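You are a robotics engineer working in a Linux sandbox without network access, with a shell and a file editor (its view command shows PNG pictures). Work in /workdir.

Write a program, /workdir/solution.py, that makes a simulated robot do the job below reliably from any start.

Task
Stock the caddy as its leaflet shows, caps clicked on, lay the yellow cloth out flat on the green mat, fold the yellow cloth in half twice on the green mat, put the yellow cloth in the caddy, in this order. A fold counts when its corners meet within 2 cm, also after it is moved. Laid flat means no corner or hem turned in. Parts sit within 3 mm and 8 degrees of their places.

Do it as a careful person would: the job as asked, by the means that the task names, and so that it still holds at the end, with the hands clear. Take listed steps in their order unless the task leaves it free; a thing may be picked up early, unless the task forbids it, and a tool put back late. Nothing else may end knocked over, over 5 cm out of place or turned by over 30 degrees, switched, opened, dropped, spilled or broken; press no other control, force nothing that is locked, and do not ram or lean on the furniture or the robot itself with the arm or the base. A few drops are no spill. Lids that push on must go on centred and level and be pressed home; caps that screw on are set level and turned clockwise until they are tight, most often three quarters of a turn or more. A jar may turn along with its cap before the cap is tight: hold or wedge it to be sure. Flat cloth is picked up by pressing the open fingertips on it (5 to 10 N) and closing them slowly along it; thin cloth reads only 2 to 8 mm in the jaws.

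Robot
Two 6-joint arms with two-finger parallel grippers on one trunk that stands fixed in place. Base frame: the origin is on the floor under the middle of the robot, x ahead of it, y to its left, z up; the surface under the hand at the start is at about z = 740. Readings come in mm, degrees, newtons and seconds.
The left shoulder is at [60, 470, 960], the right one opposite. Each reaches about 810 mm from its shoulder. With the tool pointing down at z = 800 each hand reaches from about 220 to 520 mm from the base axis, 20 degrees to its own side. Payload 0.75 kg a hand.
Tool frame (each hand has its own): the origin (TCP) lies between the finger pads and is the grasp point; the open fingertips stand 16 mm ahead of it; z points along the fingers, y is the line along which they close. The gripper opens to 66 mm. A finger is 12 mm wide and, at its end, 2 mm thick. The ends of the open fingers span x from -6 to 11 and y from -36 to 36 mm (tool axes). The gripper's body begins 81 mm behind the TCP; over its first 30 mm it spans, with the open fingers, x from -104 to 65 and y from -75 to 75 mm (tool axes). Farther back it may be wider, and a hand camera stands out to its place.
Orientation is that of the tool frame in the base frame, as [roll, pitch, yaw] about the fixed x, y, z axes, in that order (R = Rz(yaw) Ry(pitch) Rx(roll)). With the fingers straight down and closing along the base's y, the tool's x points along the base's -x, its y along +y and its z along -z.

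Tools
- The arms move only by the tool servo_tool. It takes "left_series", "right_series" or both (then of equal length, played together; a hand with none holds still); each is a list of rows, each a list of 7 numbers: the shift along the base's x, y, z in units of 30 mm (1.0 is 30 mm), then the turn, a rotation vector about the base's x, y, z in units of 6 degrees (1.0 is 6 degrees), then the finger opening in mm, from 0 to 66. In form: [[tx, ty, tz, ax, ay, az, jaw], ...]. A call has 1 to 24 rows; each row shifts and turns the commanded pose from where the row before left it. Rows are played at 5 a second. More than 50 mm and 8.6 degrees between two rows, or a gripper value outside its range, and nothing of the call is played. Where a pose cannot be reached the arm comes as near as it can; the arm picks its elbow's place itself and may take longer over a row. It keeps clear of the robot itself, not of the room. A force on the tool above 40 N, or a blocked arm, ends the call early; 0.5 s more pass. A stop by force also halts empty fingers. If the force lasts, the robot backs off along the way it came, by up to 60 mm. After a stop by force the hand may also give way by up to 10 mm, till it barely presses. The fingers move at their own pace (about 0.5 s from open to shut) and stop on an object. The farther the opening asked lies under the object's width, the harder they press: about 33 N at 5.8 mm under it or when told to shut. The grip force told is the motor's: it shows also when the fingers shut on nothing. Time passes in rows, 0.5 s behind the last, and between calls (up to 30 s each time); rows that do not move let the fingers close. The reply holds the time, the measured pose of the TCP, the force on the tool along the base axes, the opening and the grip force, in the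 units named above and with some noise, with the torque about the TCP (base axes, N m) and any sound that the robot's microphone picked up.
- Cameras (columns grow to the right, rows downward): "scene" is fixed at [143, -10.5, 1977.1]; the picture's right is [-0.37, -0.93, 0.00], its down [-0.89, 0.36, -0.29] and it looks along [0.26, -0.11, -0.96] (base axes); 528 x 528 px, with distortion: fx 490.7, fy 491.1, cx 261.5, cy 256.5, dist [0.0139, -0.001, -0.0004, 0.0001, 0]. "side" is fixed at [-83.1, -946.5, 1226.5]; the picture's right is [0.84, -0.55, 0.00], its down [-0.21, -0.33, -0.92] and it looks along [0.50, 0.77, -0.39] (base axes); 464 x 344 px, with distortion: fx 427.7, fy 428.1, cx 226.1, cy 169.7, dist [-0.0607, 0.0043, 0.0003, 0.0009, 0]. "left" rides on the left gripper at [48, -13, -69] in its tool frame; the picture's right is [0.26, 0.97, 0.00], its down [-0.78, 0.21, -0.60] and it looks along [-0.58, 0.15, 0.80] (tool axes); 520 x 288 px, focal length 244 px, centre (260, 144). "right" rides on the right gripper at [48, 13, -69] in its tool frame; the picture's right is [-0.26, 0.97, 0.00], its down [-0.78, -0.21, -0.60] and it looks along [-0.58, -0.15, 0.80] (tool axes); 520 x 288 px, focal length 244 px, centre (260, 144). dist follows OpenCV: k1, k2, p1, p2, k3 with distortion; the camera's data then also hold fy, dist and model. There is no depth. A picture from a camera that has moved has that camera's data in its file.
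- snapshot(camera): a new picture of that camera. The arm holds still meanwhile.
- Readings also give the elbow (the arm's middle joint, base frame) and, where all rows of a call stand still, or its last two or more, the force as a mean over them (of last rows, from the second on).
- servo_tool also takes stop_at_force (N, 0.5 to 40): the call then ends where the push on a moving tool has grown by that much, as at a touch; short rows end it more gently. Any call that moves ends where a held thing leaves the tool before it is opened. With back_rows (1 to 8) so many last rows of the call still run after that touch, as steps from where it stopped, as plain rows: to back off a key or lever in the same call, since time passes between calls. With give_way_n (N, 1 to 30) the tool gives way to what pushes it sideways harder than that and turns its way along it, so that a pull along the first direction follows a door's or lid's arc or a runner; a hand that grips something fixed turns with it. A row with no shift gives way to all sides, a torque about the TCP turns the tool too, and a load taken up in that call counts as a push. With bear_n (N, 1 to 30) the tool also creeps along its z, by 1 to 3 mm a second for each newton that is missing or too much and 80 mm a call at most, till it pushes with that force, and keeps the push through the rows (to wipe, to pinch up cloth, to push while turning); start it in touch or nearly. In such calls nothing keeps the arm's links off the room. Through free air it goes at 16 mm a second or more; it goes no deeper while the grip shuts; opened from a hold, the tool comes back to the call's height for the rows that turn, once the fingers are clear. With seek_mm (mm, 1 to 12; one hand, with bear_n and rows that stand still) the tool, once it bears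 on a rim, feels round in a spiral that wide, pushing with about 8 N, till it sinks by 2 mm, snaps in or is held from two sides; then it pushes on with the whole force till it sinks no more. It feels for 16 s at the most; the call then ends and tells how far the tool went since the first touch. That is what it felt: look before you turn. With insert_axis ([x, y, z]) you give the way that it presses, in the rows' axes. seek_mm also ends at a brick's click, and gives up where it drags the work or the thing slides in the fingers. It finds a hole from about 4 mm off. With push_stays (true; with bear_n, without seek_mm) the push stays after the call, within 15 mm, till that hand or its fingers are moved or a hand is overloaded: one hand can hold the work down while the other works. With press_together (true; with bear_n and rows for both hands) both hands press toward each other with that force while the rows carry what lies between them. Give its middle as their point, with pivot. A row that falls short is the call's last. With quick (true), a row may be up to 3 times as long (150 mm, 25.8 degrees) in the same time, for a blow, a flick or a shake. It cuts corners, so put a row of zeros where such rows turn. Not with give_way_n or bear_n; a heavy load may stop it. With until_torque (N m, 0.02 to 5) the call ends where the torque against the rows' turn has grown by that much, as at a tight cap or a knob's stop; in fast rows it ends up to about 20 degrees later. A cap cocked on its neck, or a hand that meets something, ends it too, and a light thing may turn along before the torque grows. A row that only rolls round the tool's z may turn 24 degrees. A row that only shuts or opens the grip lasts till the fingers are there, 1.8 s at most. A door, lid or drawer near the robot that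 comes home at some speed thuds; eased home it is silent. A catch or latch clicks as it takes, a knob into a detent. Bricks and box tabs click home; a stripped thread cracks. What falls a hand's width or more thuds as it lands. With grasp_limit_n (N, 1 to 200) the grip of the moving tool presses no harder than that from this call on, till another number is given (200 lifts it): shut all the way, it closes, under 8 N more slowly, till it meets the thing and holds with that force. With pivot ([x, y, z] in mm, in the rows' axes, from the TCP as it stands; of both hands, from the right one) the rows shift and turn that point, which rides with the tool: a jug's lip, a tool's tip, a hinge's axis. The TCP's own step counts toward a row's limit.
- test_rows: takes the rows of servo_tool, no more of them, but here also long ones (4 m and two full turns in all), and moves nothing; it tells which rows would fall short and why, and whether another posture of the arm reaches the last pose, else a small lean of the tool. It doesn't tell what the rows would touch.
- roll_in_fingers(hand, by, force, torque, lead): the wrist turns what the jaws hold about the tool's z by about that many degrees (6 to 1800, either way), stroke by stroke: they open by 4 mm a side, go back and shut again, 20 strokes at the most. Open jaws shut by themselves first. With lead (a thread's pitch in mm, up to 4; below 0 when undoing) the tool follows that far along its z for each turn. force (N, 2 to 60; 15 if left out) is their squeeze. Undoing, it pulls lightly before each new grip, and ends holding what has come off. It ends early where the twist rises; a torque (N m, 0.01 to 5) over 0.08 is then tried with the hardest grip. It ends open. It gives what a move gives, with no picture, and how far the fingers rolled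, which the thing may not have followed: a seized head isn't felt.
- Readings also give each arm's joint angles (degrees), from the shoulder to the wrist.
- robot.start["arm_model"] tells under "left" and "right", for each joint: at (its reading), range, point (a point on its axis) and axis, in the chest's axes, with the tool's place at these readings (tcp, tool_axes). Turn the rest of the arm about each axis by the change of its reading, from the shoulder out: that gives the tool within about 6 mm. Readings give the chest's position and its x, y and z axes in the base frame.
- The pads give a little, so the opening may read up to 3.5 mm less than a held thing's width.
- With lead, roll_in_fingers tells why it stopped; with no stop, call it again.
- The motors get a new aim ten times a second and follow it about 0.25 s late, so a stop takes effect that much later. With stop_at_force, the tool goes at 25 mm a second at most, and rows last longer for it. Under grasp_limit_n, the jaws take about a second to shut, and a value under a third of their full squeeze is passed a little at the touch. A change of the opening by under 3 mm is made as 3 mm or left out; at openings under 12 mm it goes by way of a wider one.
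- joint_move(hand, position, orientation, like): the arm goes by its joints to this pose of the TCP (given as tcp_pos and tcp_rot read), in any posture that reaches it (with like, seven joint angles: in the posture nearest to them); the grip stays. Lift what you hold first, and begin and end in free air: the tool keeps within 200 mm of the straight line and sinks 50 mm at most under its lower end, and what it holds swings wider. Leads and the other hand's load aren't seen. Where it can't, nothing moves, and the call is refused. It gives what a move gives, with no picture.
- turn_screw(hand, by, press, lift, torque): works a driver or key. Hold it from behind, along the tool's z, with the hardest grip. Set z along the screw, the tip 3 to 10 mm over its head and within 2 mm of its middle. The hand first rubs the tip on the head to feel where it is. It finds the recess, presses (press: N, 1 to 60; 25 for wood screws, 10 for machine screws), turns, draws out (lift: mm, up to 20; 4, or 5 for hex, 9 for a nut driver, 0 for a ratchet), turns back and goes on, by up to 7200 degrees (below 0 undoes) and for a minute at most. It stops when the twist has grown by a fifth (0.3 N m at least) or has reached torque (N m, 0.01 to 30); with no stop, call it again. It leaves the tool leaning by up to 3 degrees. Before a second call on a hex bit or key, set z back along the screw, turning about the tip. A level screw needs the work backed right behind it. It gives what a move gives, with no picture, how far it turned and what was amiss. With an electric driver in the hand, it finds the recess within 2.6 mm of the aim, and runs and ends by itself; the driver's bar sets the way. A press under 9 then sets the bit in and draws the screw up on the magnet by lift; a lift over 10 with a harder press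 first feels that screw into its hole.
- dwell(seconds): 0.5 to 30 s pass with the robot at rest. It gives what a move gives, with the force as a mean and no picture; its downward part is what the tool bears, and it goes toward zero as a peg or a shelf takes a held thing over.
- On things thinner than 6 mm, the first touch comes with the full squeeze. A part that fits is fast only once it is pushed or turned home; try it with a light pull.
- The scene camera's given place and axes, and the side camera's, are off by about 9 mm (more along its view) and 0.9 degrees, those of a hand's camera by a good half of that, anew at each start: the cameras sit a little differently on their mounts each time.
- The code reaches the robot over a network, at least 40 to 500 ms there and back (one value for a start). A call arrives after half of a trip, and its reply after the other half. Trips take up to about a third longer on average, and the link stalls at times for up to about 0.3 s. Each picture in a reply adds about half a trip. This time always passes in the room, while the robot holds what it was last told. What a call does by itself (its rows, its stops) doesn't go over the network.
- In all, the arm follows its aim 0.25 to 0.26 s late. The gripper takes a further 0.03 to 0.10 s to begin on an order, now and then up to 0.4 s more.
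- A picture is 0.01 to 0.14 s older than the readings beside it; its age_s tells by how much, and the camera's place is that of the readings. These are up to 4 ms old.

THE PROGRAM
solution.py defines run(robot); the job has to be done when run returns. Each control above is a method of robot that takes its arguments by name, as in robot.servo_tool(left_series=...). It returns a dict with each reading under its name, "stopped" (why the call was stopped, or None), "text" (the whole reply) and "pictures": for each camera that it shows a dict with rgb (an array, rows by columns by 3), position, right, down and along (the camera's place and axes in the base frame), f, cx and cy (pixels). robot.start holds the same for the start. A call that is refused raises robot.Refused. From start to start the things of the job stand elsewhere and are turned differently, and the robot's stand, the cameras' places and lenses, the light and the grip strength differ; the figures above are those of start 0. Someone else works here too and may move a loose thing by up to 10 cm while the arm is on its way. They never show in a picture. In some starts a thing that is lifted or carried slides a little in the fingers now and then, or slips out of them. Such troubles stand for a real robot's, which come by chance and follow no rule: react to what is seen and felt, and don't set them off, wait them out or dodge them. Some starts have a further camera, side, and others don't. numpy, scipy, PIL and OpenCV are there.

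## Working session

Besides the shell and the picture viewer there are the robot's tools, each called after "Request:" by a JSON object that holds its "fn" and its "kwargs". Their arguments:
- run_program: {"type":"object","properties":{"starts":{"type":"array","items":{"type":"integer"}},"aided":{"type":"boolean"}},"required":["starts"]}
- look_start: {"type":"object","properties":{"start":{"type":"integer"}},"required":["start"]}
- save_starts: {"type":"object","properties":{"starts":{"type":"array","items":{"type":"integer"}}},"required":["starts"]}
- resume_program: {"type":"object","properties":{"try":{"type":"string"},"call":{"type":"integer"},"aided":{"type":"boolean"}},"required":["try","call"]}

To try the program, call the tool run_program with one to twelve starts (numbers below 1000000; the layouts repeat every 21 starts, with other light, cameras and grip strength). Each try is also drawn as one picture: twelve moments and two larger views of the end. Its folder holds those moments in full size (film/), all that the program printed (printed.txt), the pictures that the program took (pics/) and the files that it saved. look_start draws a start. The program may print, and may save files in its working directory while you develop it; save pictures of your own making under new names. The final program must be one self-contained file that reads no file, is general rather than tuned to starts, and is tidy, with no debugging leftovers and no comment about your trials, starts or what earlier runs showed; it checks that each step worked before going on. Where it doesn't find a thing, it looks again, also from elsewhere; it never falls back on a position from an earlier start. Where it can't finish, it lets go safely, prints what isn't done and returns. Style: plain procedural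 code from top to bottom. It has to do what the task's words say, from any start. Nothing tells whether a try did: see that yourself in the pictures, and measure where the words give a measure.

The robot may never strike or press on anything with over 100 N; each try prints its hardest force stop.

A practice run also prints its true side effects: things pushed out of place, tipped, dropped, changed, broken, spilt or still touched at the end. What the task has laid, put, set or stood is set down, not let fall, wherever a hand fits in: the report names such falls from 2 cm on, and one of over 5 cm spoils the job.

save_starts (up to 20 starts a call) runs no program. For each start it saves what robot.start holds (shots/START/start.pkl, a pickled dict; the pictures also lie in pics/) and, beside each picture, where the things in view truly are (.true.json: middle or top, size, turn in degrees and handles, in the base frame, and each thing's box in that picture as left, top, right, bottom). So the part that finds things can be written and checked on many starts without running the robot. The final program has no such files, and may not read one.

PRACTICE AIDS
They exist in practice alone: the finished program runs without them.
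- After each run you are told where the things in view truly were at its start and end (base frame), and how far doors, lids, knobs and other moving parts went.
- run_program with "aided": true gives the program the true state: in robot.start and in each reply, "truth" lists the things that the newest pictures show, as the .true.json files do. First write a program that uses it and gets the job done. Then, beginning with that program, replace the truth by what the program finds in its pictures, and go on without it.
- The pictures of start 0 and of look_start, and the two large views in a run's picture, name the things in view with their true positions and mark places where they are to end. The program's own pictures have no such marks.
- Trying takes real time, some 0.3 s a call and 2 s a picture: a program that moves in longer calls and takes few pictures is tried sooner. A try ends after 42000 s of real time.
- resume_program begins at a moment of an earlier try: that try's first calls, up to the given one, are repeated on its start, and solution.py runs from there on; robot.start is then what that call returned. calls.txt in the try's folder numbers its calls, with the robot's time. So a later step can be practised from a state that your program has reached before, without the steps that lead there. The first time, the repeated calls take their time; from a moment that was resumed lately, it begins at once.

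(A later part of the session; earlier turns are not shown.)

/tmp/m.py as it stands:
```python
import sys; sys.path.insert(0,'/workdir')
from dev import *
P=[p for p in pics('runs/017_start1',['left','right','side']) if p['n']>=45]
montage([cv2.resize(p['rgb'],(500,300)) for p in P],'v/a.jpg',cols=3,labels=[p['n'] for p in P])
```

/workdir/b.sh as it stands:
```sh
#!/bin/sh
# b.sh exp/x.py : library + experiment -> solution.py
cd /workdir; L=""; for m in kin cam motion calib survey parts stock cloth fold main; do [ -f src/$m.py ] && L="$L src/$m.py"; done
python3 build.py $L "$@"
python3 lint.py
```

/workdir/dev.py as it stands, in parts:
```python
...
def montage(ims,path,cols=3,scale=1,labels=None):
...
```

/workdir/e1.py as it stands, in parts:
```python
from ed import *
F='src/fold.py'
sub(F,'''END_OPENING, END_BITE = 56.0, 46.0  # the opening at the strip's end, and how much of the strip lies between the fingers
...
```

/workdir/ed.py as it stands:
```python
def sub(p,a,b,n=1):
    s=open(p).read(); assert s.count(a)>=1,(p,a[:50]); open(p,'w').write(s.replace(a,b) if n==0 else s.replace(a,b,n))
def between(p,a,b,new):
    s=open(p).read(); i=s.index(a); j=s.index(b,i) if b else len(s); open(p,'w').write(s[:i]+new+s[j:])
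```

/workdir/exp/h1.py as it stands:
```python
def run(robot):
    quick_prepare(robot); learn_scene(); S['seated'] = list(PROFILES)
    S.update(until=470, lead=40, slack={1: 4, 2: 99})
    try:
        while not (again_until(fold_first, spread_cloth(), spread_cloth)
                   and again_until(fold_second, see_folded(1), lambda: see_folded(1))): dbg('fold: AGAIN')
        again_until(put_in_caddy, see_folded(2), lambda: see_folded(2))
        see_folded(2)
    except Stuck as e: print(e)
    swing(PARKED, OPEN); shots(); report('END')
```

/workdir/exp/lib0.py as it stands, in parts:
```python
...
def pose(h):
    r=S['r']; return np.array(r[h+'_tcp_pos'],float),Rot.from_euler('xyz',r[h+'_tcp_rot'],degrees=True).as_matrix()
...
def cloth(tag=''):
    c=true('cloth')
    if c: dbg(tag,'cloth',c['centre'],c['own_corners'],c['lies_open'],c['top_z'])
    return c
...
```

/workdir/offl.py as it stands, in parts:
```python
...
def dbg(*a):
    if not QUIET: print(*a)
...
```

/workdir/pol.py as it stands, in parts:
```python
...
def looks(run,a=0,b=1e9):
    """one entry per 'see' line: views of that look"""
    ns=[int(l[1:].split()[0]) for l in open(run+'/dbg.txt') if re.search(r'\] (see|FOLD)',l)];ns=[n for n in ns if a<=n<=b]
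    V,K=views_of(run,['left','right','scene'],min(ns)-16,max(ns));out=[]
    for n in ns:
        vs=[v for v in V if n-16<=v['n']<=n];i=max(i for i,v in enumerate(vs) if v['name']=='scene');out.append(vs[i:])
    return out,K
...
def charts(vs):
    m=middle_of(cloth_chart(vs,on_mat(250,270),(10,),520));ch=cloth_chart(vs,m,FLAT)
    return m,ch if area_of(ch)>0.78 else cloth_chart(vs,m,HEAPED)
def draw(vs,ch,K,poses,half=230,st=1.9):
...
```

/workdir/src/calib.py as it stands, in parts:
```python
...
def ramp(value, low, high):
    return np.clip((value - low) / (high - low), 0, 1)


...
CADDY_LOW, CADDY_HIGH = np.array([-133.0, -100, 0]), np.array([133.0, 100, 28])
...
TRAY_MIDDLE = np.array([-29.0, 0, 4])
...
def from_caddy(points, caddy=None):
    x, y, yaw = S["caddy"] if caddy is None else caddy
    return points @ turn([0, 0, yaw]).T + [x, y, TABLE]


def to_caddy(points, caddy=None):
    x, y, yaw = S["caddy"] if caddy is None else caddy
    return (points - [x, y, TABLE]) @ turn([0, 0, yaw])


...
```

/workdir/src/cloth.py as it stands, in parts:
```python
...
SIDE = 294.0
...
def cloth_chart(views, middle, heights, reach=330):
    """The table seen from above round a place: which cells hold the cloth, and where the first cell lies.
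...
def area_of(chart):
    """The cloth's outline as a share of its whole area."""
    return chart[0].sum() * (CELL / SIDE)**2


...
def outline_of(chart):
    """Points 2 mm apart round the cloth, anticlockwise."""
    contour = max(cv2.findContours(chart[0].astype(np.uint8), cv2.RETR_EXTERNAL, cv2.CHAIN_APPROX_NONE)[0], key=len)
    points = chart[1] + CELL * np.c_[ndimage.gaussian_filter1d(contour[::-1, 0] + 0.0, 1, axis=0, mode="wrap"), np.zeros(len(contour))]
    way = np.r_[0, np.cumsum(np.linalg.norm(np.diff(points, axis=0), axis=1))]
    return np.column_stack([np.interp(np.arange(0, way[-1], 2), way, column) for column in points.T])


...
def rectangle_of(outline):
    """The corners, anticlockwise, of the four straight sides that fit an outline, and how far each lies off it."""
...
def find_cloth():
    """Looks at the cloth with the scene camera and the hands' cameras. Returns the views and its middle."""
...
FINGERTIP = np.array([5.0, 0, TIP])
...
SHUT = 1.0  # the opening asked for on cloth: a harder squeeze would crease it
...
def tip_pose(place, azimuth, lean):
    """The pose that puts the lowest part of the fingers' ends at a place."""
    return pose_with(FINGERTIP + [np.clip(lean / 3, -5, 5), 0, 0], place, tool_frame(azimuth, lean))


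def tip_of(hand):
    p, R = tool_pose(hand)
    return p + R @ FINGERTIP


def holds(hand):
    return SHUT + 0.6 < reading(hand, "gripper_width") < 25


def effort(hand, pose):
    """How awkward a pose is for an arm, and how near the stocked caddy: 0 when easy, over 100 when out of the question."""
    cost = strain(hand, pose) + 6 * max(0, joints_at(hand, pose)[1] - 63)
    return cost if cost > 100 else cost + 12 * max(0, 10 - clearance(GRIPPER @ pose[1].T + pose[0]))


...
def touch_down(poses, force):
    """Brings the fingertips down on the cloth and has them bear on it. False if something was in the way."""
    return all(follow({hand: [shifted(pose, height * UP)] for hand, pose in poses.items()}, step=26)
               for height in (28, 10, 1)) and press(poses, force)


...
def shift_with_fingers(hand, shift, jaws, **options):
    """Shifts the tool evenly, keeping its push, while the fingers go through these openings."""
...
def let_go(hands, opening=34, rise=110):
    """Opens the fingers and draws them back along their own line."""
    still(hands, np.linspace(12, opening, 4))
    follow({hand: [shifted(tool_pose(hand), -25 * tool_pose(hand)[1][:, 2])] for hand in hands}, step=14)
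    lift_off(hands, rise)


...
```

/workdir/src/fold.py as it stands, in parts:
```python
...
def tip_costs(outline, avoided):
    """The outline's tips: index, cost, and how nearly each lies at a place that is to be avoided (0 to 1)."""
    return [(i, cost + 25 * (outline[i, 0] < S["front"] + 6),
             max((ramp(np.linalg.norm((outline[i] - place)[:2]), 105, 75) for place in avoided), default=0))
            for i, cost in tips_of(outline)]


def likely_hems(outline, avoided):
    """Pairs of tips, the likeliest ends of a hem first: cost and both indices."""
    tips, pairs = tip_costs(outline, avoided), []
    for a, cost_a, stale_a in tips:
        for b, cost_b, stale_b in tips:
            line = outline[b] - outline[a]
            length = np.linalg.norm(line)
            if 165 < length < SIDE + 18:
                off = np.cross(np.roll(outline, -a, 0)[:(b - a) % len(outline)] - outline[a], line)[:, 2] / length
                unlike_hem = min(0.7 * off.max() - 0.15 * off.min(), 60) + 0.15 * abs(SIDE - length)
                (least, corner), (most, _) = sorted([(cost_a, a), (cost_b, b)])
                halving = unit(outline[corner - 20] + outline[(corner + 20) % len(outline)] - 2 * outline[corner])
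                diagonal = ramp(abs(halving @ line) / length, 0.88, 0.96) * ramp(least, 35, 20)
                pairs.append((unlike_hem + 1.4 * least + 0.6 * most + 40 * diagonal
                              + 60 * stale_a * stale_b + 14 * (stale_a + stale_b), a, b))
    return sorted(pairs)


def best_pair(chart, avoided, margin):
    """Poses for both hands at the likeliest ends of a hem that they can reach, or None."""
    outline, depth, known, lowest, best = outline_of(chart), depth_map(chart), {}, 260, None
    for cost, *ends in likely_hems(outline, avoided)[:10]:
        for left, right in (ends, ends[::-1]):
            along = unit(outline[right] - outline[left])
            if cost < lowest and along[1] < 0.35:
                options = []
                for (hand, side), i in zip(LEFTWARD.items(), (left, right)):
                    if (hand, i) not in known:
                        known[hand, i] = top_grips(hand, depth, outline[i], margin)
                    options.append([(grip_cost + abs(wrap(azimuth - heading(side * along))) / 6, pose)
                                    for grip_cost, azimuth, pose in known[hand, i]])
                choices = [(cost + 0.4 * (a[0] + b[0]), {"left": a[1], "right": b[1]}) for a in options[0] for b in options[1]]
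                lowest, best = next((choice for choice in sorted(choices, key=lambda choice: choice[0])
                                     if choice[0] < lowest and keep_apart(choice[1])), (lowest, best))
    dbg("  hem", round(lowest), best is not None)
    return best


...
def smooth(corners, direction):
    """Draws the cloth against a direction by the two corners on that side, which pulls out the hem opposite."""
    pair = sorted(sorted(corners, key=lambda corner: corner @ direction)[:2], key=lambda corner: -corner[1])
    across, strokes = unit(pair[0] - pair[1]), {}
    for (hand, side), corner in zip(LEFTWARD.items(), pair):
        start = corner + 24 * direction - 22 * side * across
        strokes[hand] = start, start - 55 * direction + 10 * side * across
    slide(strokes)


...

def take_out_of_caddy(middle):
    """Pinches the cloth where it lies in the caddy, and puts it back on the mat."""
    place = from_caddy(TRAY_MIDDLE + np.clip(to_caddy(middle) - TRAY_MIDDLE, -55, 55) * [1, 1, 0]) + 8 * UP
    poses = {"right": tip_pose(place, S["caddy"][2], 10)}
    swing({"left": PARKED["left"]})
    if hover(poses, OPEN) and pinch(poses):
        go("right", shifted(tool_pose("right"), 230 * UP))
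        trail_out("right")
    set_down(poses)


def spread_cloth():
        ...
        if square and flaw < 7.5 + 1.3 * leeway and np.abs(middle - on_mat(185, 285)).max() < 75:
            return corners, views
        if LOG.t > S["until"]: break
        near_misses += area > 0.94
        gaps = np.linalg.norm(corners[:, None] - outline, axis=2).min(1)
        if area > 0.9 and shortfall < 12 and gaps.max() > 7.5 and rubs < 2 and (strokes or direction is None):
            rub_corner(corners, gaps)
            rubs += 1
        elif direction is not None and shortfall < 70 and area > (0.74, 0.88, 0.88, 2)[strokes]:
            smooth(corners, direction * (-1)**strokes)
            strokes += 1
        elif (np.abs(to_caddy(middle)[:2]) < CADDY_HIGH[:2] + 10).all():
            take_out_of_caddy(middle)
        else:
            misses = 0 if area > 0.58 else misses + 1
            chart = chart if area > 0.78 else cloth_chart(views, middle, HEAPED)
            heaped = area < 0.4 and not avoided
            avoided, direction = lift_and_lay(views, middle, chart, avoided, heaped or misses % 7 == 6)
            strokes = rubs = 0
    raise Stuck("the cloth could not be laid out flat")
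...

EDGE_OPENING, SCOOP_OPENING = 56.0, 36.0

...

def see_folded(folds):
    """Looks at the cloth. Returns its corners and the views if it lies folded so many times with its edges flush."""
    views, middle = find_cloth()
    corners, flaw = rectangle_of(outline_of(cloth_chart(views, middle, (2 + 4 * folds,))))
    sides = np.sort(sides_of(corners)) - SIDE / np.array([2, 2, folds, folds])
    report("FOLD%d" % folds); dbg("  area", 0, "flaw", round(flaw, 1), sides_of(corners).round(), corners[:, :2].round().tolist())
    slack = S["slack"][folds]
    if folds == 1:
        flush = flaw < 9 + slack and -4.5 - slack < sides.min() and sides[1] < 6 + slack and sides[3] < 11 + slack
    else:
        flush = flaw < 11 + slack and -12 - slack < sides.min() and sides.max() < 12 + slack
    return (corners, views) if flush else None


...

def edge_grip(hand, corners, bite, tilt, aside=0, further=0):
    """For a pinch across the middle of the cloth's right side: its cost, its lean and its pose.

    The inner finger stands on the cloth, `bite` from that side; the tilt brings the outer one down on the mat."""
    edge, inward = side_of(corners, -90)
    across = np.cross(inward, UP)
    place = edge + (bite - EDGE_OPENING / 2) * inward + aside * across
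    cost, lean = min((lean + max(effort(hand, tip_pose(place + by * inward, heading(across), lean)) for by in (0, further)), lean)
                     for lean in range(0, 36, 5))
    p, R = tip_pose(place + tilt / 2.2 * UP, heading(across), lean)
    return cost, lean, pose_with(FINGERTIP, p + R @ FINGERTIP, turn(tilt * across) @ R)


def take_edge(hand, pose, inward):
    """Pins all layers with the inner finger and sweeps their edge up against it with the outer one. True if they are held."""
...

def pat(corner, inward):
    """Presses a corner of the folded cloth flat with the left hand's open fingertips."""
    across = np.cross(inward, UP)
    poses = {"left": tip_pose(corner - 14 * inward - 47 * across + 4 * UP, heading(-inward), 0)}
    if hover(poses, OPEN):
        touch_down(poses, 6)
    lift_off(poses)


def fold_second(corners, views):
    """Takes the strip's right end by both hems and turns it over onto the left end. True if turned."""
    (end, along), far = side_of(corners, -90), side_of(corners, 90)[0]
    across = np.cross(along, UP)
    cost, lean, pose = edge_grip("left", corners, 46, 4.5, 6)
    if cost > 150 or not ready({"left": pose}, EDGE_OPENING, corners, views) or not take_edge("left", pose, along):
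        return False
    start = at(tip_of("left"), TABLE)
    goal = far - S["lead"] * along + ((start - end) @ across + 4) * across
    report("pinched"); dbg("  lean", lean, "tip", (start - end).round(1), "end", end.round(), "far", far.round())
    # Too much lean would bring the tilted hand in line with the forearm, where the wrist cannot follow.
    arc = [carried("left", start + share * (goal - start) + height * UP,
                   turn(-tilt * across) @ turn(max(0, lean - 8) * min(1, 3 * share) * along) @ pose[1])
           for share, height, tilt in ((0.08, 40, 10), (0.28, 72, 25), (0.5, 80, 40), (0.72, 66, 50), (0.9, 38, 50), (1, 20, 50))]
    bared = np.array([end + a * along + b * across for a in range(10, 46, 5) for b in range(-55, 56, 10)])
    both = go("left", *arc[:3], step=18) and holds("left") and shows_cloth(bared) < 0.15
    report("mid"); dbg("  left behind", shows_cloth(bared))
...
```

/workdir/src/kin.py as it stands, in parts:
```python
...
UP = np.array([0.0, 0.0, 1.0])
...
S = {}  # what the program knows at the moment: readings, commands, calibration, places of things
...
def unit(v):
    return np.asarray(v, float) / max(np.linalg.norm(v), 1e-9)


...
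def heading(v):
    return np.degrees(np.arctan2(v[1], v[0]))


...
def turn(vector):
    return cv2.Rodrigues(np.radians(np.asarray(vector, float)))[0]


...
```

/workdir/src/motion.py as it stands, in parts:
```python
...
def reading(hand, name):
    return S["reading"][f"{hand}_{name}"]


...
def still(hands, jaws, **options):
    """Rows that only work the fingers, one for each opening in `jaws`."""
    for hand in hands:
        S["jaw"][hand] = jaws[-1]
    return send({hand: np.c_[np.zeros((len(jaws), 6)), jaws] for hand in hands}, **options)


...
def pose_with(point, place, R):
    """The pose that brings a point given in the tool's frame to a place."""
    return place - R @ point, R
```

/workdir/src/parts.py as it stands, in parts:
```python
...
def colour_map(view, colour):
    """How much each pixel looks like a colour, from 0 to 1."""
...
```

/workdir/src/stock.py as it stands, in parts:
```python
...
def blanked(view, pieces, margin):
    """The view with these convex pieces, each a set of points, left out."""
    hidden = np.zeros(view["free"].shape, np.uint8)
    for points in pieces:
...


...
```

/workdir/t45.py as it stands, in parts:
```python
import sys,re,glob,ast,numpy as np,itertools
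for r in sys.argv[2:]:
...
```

View /workdir/v/a.jpg

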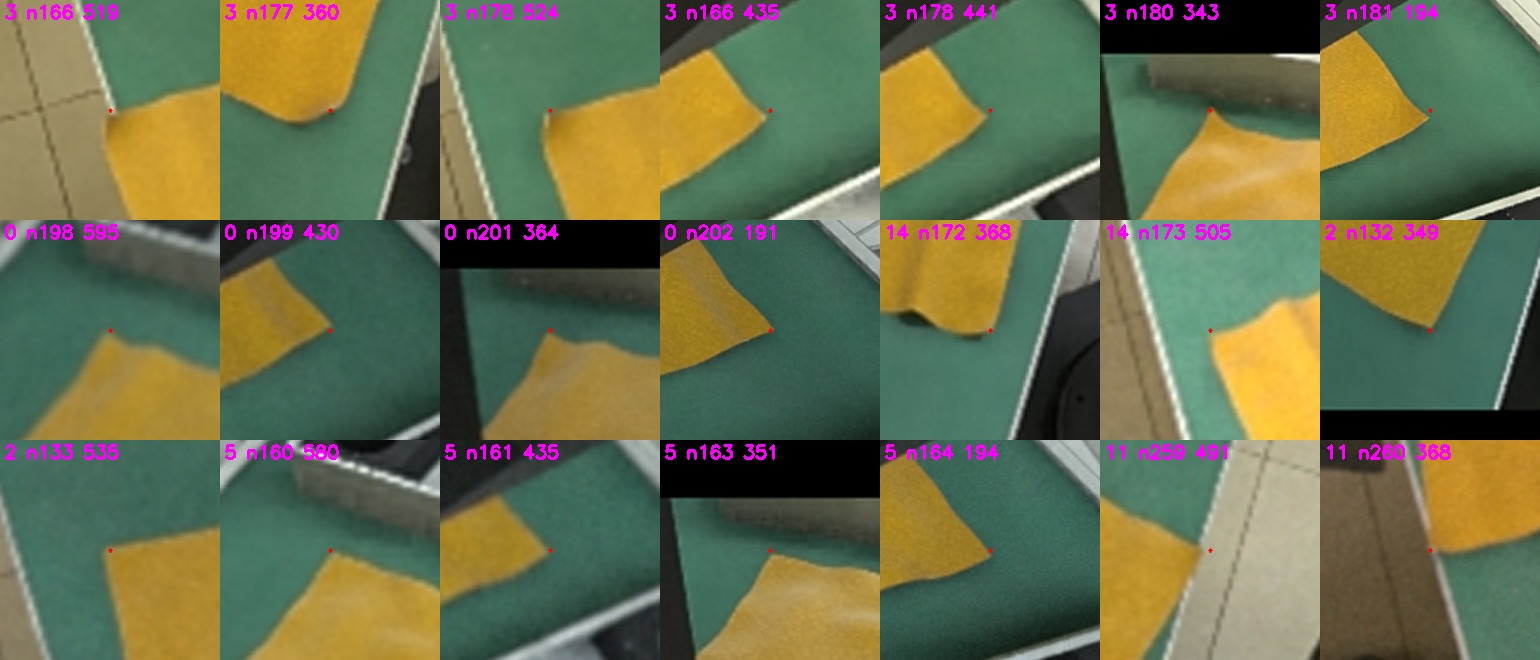

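```bash
cd /workdir && cat ed.py && python3 - <<'EOF'
from ed import *
f='src/fold.py'
sub(f,'''def likely_hems(outline, avoided):
    """Pairs of tips, the likeliest ends of a hem first: cost and both indices."""
    tips, pairs = tip_costs(outline, avoided), []
''','''def likely_hems(outline, area, avoided):
    """Pairs of tips, the likeliest ends of a hem first: cost and both indices.

    On a cloth that is nearly open, a short side is a hem with a fold across it, and holding that would keep the fold."""
    tips, pairs, per_mm_short = tip_costs(outline, avoided), [], 0.15 + 0.65 * ramp(area, 0.62, 0.72)
''')
sub(f,"+ 0.15 * abs(SIDE - length)","+ per_mm_short * abs(SIDE - length)")
sub(f,"likely_hems(outline, avoided)[:10]","likely_hems(outline, area_of(chart), avoided)[:10]")
sub(f,'''    across, strokes = unit(pair[0] - pair[1]), {}
''','''    across, strokes = unit(pair[0] - pair[1]), {}
    length = 55 if direction[0] < 0 else np.clip(corners[:, 0].min() - S["front"], 20, 55)
''')
sub(f,"start - 55 * direction + 10 * side * across","start - length * direction + 10 * side * across")
sub(f,"shortfall < 70 and area > (0.74, 0.88, 0.88, 2)[strokes]","shortfall < 80 and area > (0.7, 0.88, 0.88, 2)[strokes]")
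sub(f,"elif (np.abs(to_caddy(middle)[:2]) < CADDY_HIGH[:2] + 10).all():","elif over_caddy(middle):")
sub(f,'''def take_out_of_caddy(middle):''','''def over_caddy(place):
    return (np.abs(to_caddy(place)[:2]) < CADDY_HIGH[:2] + 10).all()


def take_out_of_caddy(middle):''')
sub(f,'''def see_folded(folds):
    """Looks at the cloth. Returns its corners and the views if it lies folded so many times with its edges flush."""
    views, middle = find_cloth()
    corners, flaw = rectangle_of(outline_of(cloth_chart(views, middle, (2 + 4 * folds,))))
''','''def into_caddy(view):
    """The view with the caddy's walls left out, and with its pale floor standing in for the mat."""
    feet = from_caddy(np.array([[-1, -1, 0], [1, -1, 0], [1, 1, 0], [-1, 1, 0]]) * (CADDY_HIGH - 2))
    walls = [np.vstack([ends, ends + CADDY_HIGH[2] * UP]) for ends in np.stack([feet, np.roll(feet, 1, 0)], 1)]
    return dict(blanked(view, walls, 2), maps={"mat": colour_map(view, "pale")})


def see_folded(folds):
    """Looks at the cloth. Returns its corners and the views if it lies folded so many times with its edges flush."""
    views, middle = find_cloth()
    height = 2 + 4 * folds
    if over_caddy(middle):
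        views, height = [into_caddy(view) for view in views], height + TRAY_MIDDLE[2]
    corners, flaw = rectangle_of(outline_of(cloth_chart(views, middle, (height,))))
''')
# simpler edge grip: left hand only
between(f,'def edge_grip(','def pat(','''def end_grip(end, along):
    """For the left hand's pinch across the middle of the strip's end: its cost, its lean and its pose.

    The inner finger stands on the cloth, and a slight tilt brings the outer one down on the mat."""
    across = np.cross(along, UP)
    place = end + 18 * along + 6 * across
    cost, lean = min((lean + effort("left", tip_pose(place, heading(across), lean)), lean) for lean in range(0, 36, 5))
    p, R = tip_pose(place + 2 * UP, heading(across), lean)
    return cost, lean, pose_with(FINGERTIP, p + R @ FINGERTIP, turn(4.5 * across) @ R)


def take_end(pose, along):
    """Pins both layers with the inner finger and sweeps their hems up against it with the outer one. True if they are held."""
    if touch_down({"left": pose}, 2):
        shift_with_fingers("left", 20 * along - UP, np.arange(SHUT, END_OPENING - 3, 4)[::-1], grasp_limit_n=200)
        still(["left"], [SHUT] * 2)
        dbg("pinch", [("left", tip_of("left"), reading("left", "gripper_width"))])
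    if not holds("left"):
        let_go(["left"])
    return holds("left")


''')
sub(f,'edge_grip("left", corners, 46, 4.5, 6)','end_grip(end, along)')
sub(f,'EDGE_OPENING, corners, views) or not take_edge("left", pose, along)','END_OPENING, corners, views) or not take_end(pose, along)')
sub(f,'EDGE_OPENING, SCOOP','END_OPENING, SCOOP')
sub(f,'S["lead"] * along','23 * along')
EOF
sed -n '/^def end_grip/,/^def fold_second/p' src/fold.py | head -50
sed -i 's/until=470, lead=40/until=520/' exp/h1.py
cat > t46.py <<'EOF'
from pol import *
import offl;offl.QUIET=False
ims=[];lab=[]
for spec in sys.argv[1:]:
    r,st,a,b=spec.split(':');run=f'runs/{r}_start{st}';sets,K=looks(run,int(a),int(b))
    for vs in sets:
        m,ch=charts(vs)
        if area_of(ch)<0.6: continue
        ims.append(draw(vs,ch,K,best_pair(ch,[],12),190,1.6));lab.append(f"{st}/{vs[-1]['n']}")
montage(ims,'v/a.jpg',cols=6,labels=lab)
EOF
python3 t46.py 038:19:140:250 038:7:56:140 038:10:160:252 038:3:85:125 2>&1 | grep hem | tr '\n' ' '
```

```text
def sub(p,a,b,n=1):
    s=open(p).read(); assert s.count(a)>=1,(p,a[:50]); open(p,'w').write(s.replace(a,b) if n==0 else s.replace(a,b,n))
def between(p,a,b,new):
    s=open(p).read(); i=s.index(a); j=s.index(b,i) if b else len(s); open(p,'w').write(s[:i]+new+s[j:])
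def end_grip(end, along):
    """For the left hand's pinch across the middle of the strip's end: its cost, its lean and its pose.

    The inner finger stands on the cloth, and a slight tilt brings the outer one down on the mat."""
    across = np.cross(along, UP)
    place = end + 18 * along + 6 * across
    cost, lean = min((lean + effort("left", tip_pose(place, heading(across), lean)), lean) for lean in range(0, 36, 5))
    p, R = tip_pose(place + 2 * UP, heading(across), lean)
    return cost, lean, pose_with(FINGERTIP, p + R @ FINGERTIP, turn(4.5 * across) @ R)


def take_end(pose, along):
    """Pins both layers with the inner finger and sweeps their hems up against it with the outer one. True if they are held."""
    if touch_down({"left": pose}, 2):
        shift_with_fingers("left", 20 * along - UP, np.arange(SHUT, END_OPENING - 3, 4)[::-1], grasp_limit_n=200)
        still(["left"], [SHUT] * 2)
        dbg("pinch", [("left", tip_of("left"), reading("left", "gripper_width"))])
    if not holds("left"):
        let_go(["left"])
    return holds("left")


def pat(corner, inward):
    """Presses a corner of the folded cloth flat with the left hand's open fingertips."""
    across = np.cross(inward, UP)
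    poses = {"left": tip_pose(corner - 14 * inward - 47 * across + 4 * UP, heading(-inward), 0)}
    if hover(poses, OPEN):
        touch_down(poses, 6)
    lift_off(poses)


def fold_second(corners, views):
  hem 46 True   hem 46 True   hem 58 True   hem 23 True   hem 40 True   hem 36 True   hem 40 True   hem 48 True   hem 18 True   hem 41 True   hem 28 True   hem 50 True   hem 24 True   hem 58 True   hem 66 True   hem 28 True   hem 40 True   hem 35 True   hem 17 True   hem 47 True   hem 37 True   hem 36 True   hem 37 True 
```

View /workdir/v/a.jpg

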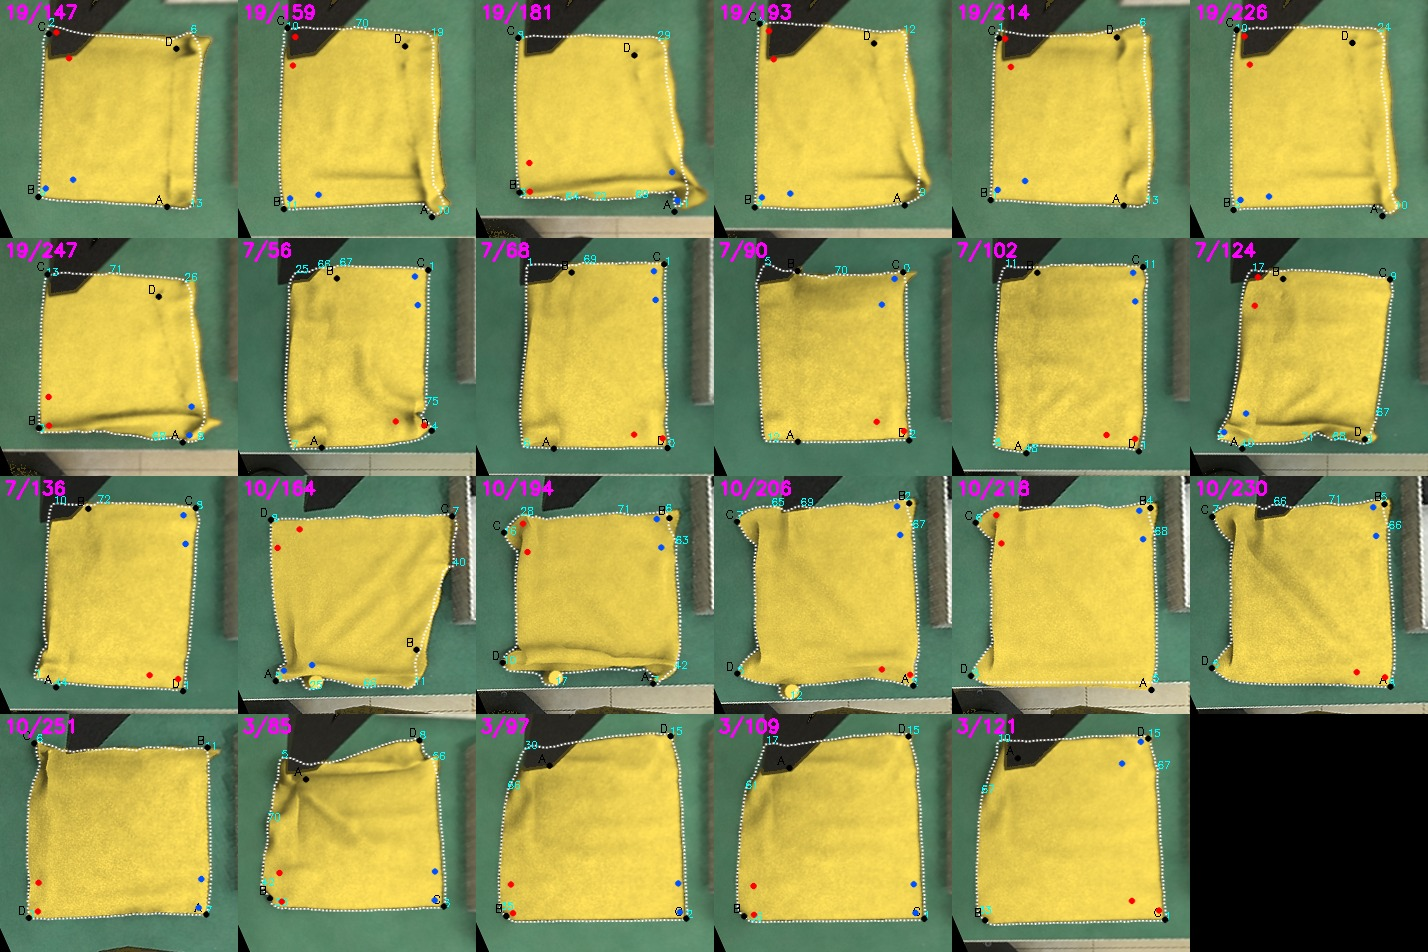

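```bash
cd /workdir && ./b.sh exp/tab.py exp/cl.py exp/h1.py
```

```text
undefined _STATE in restore
duplicates ['release']
```

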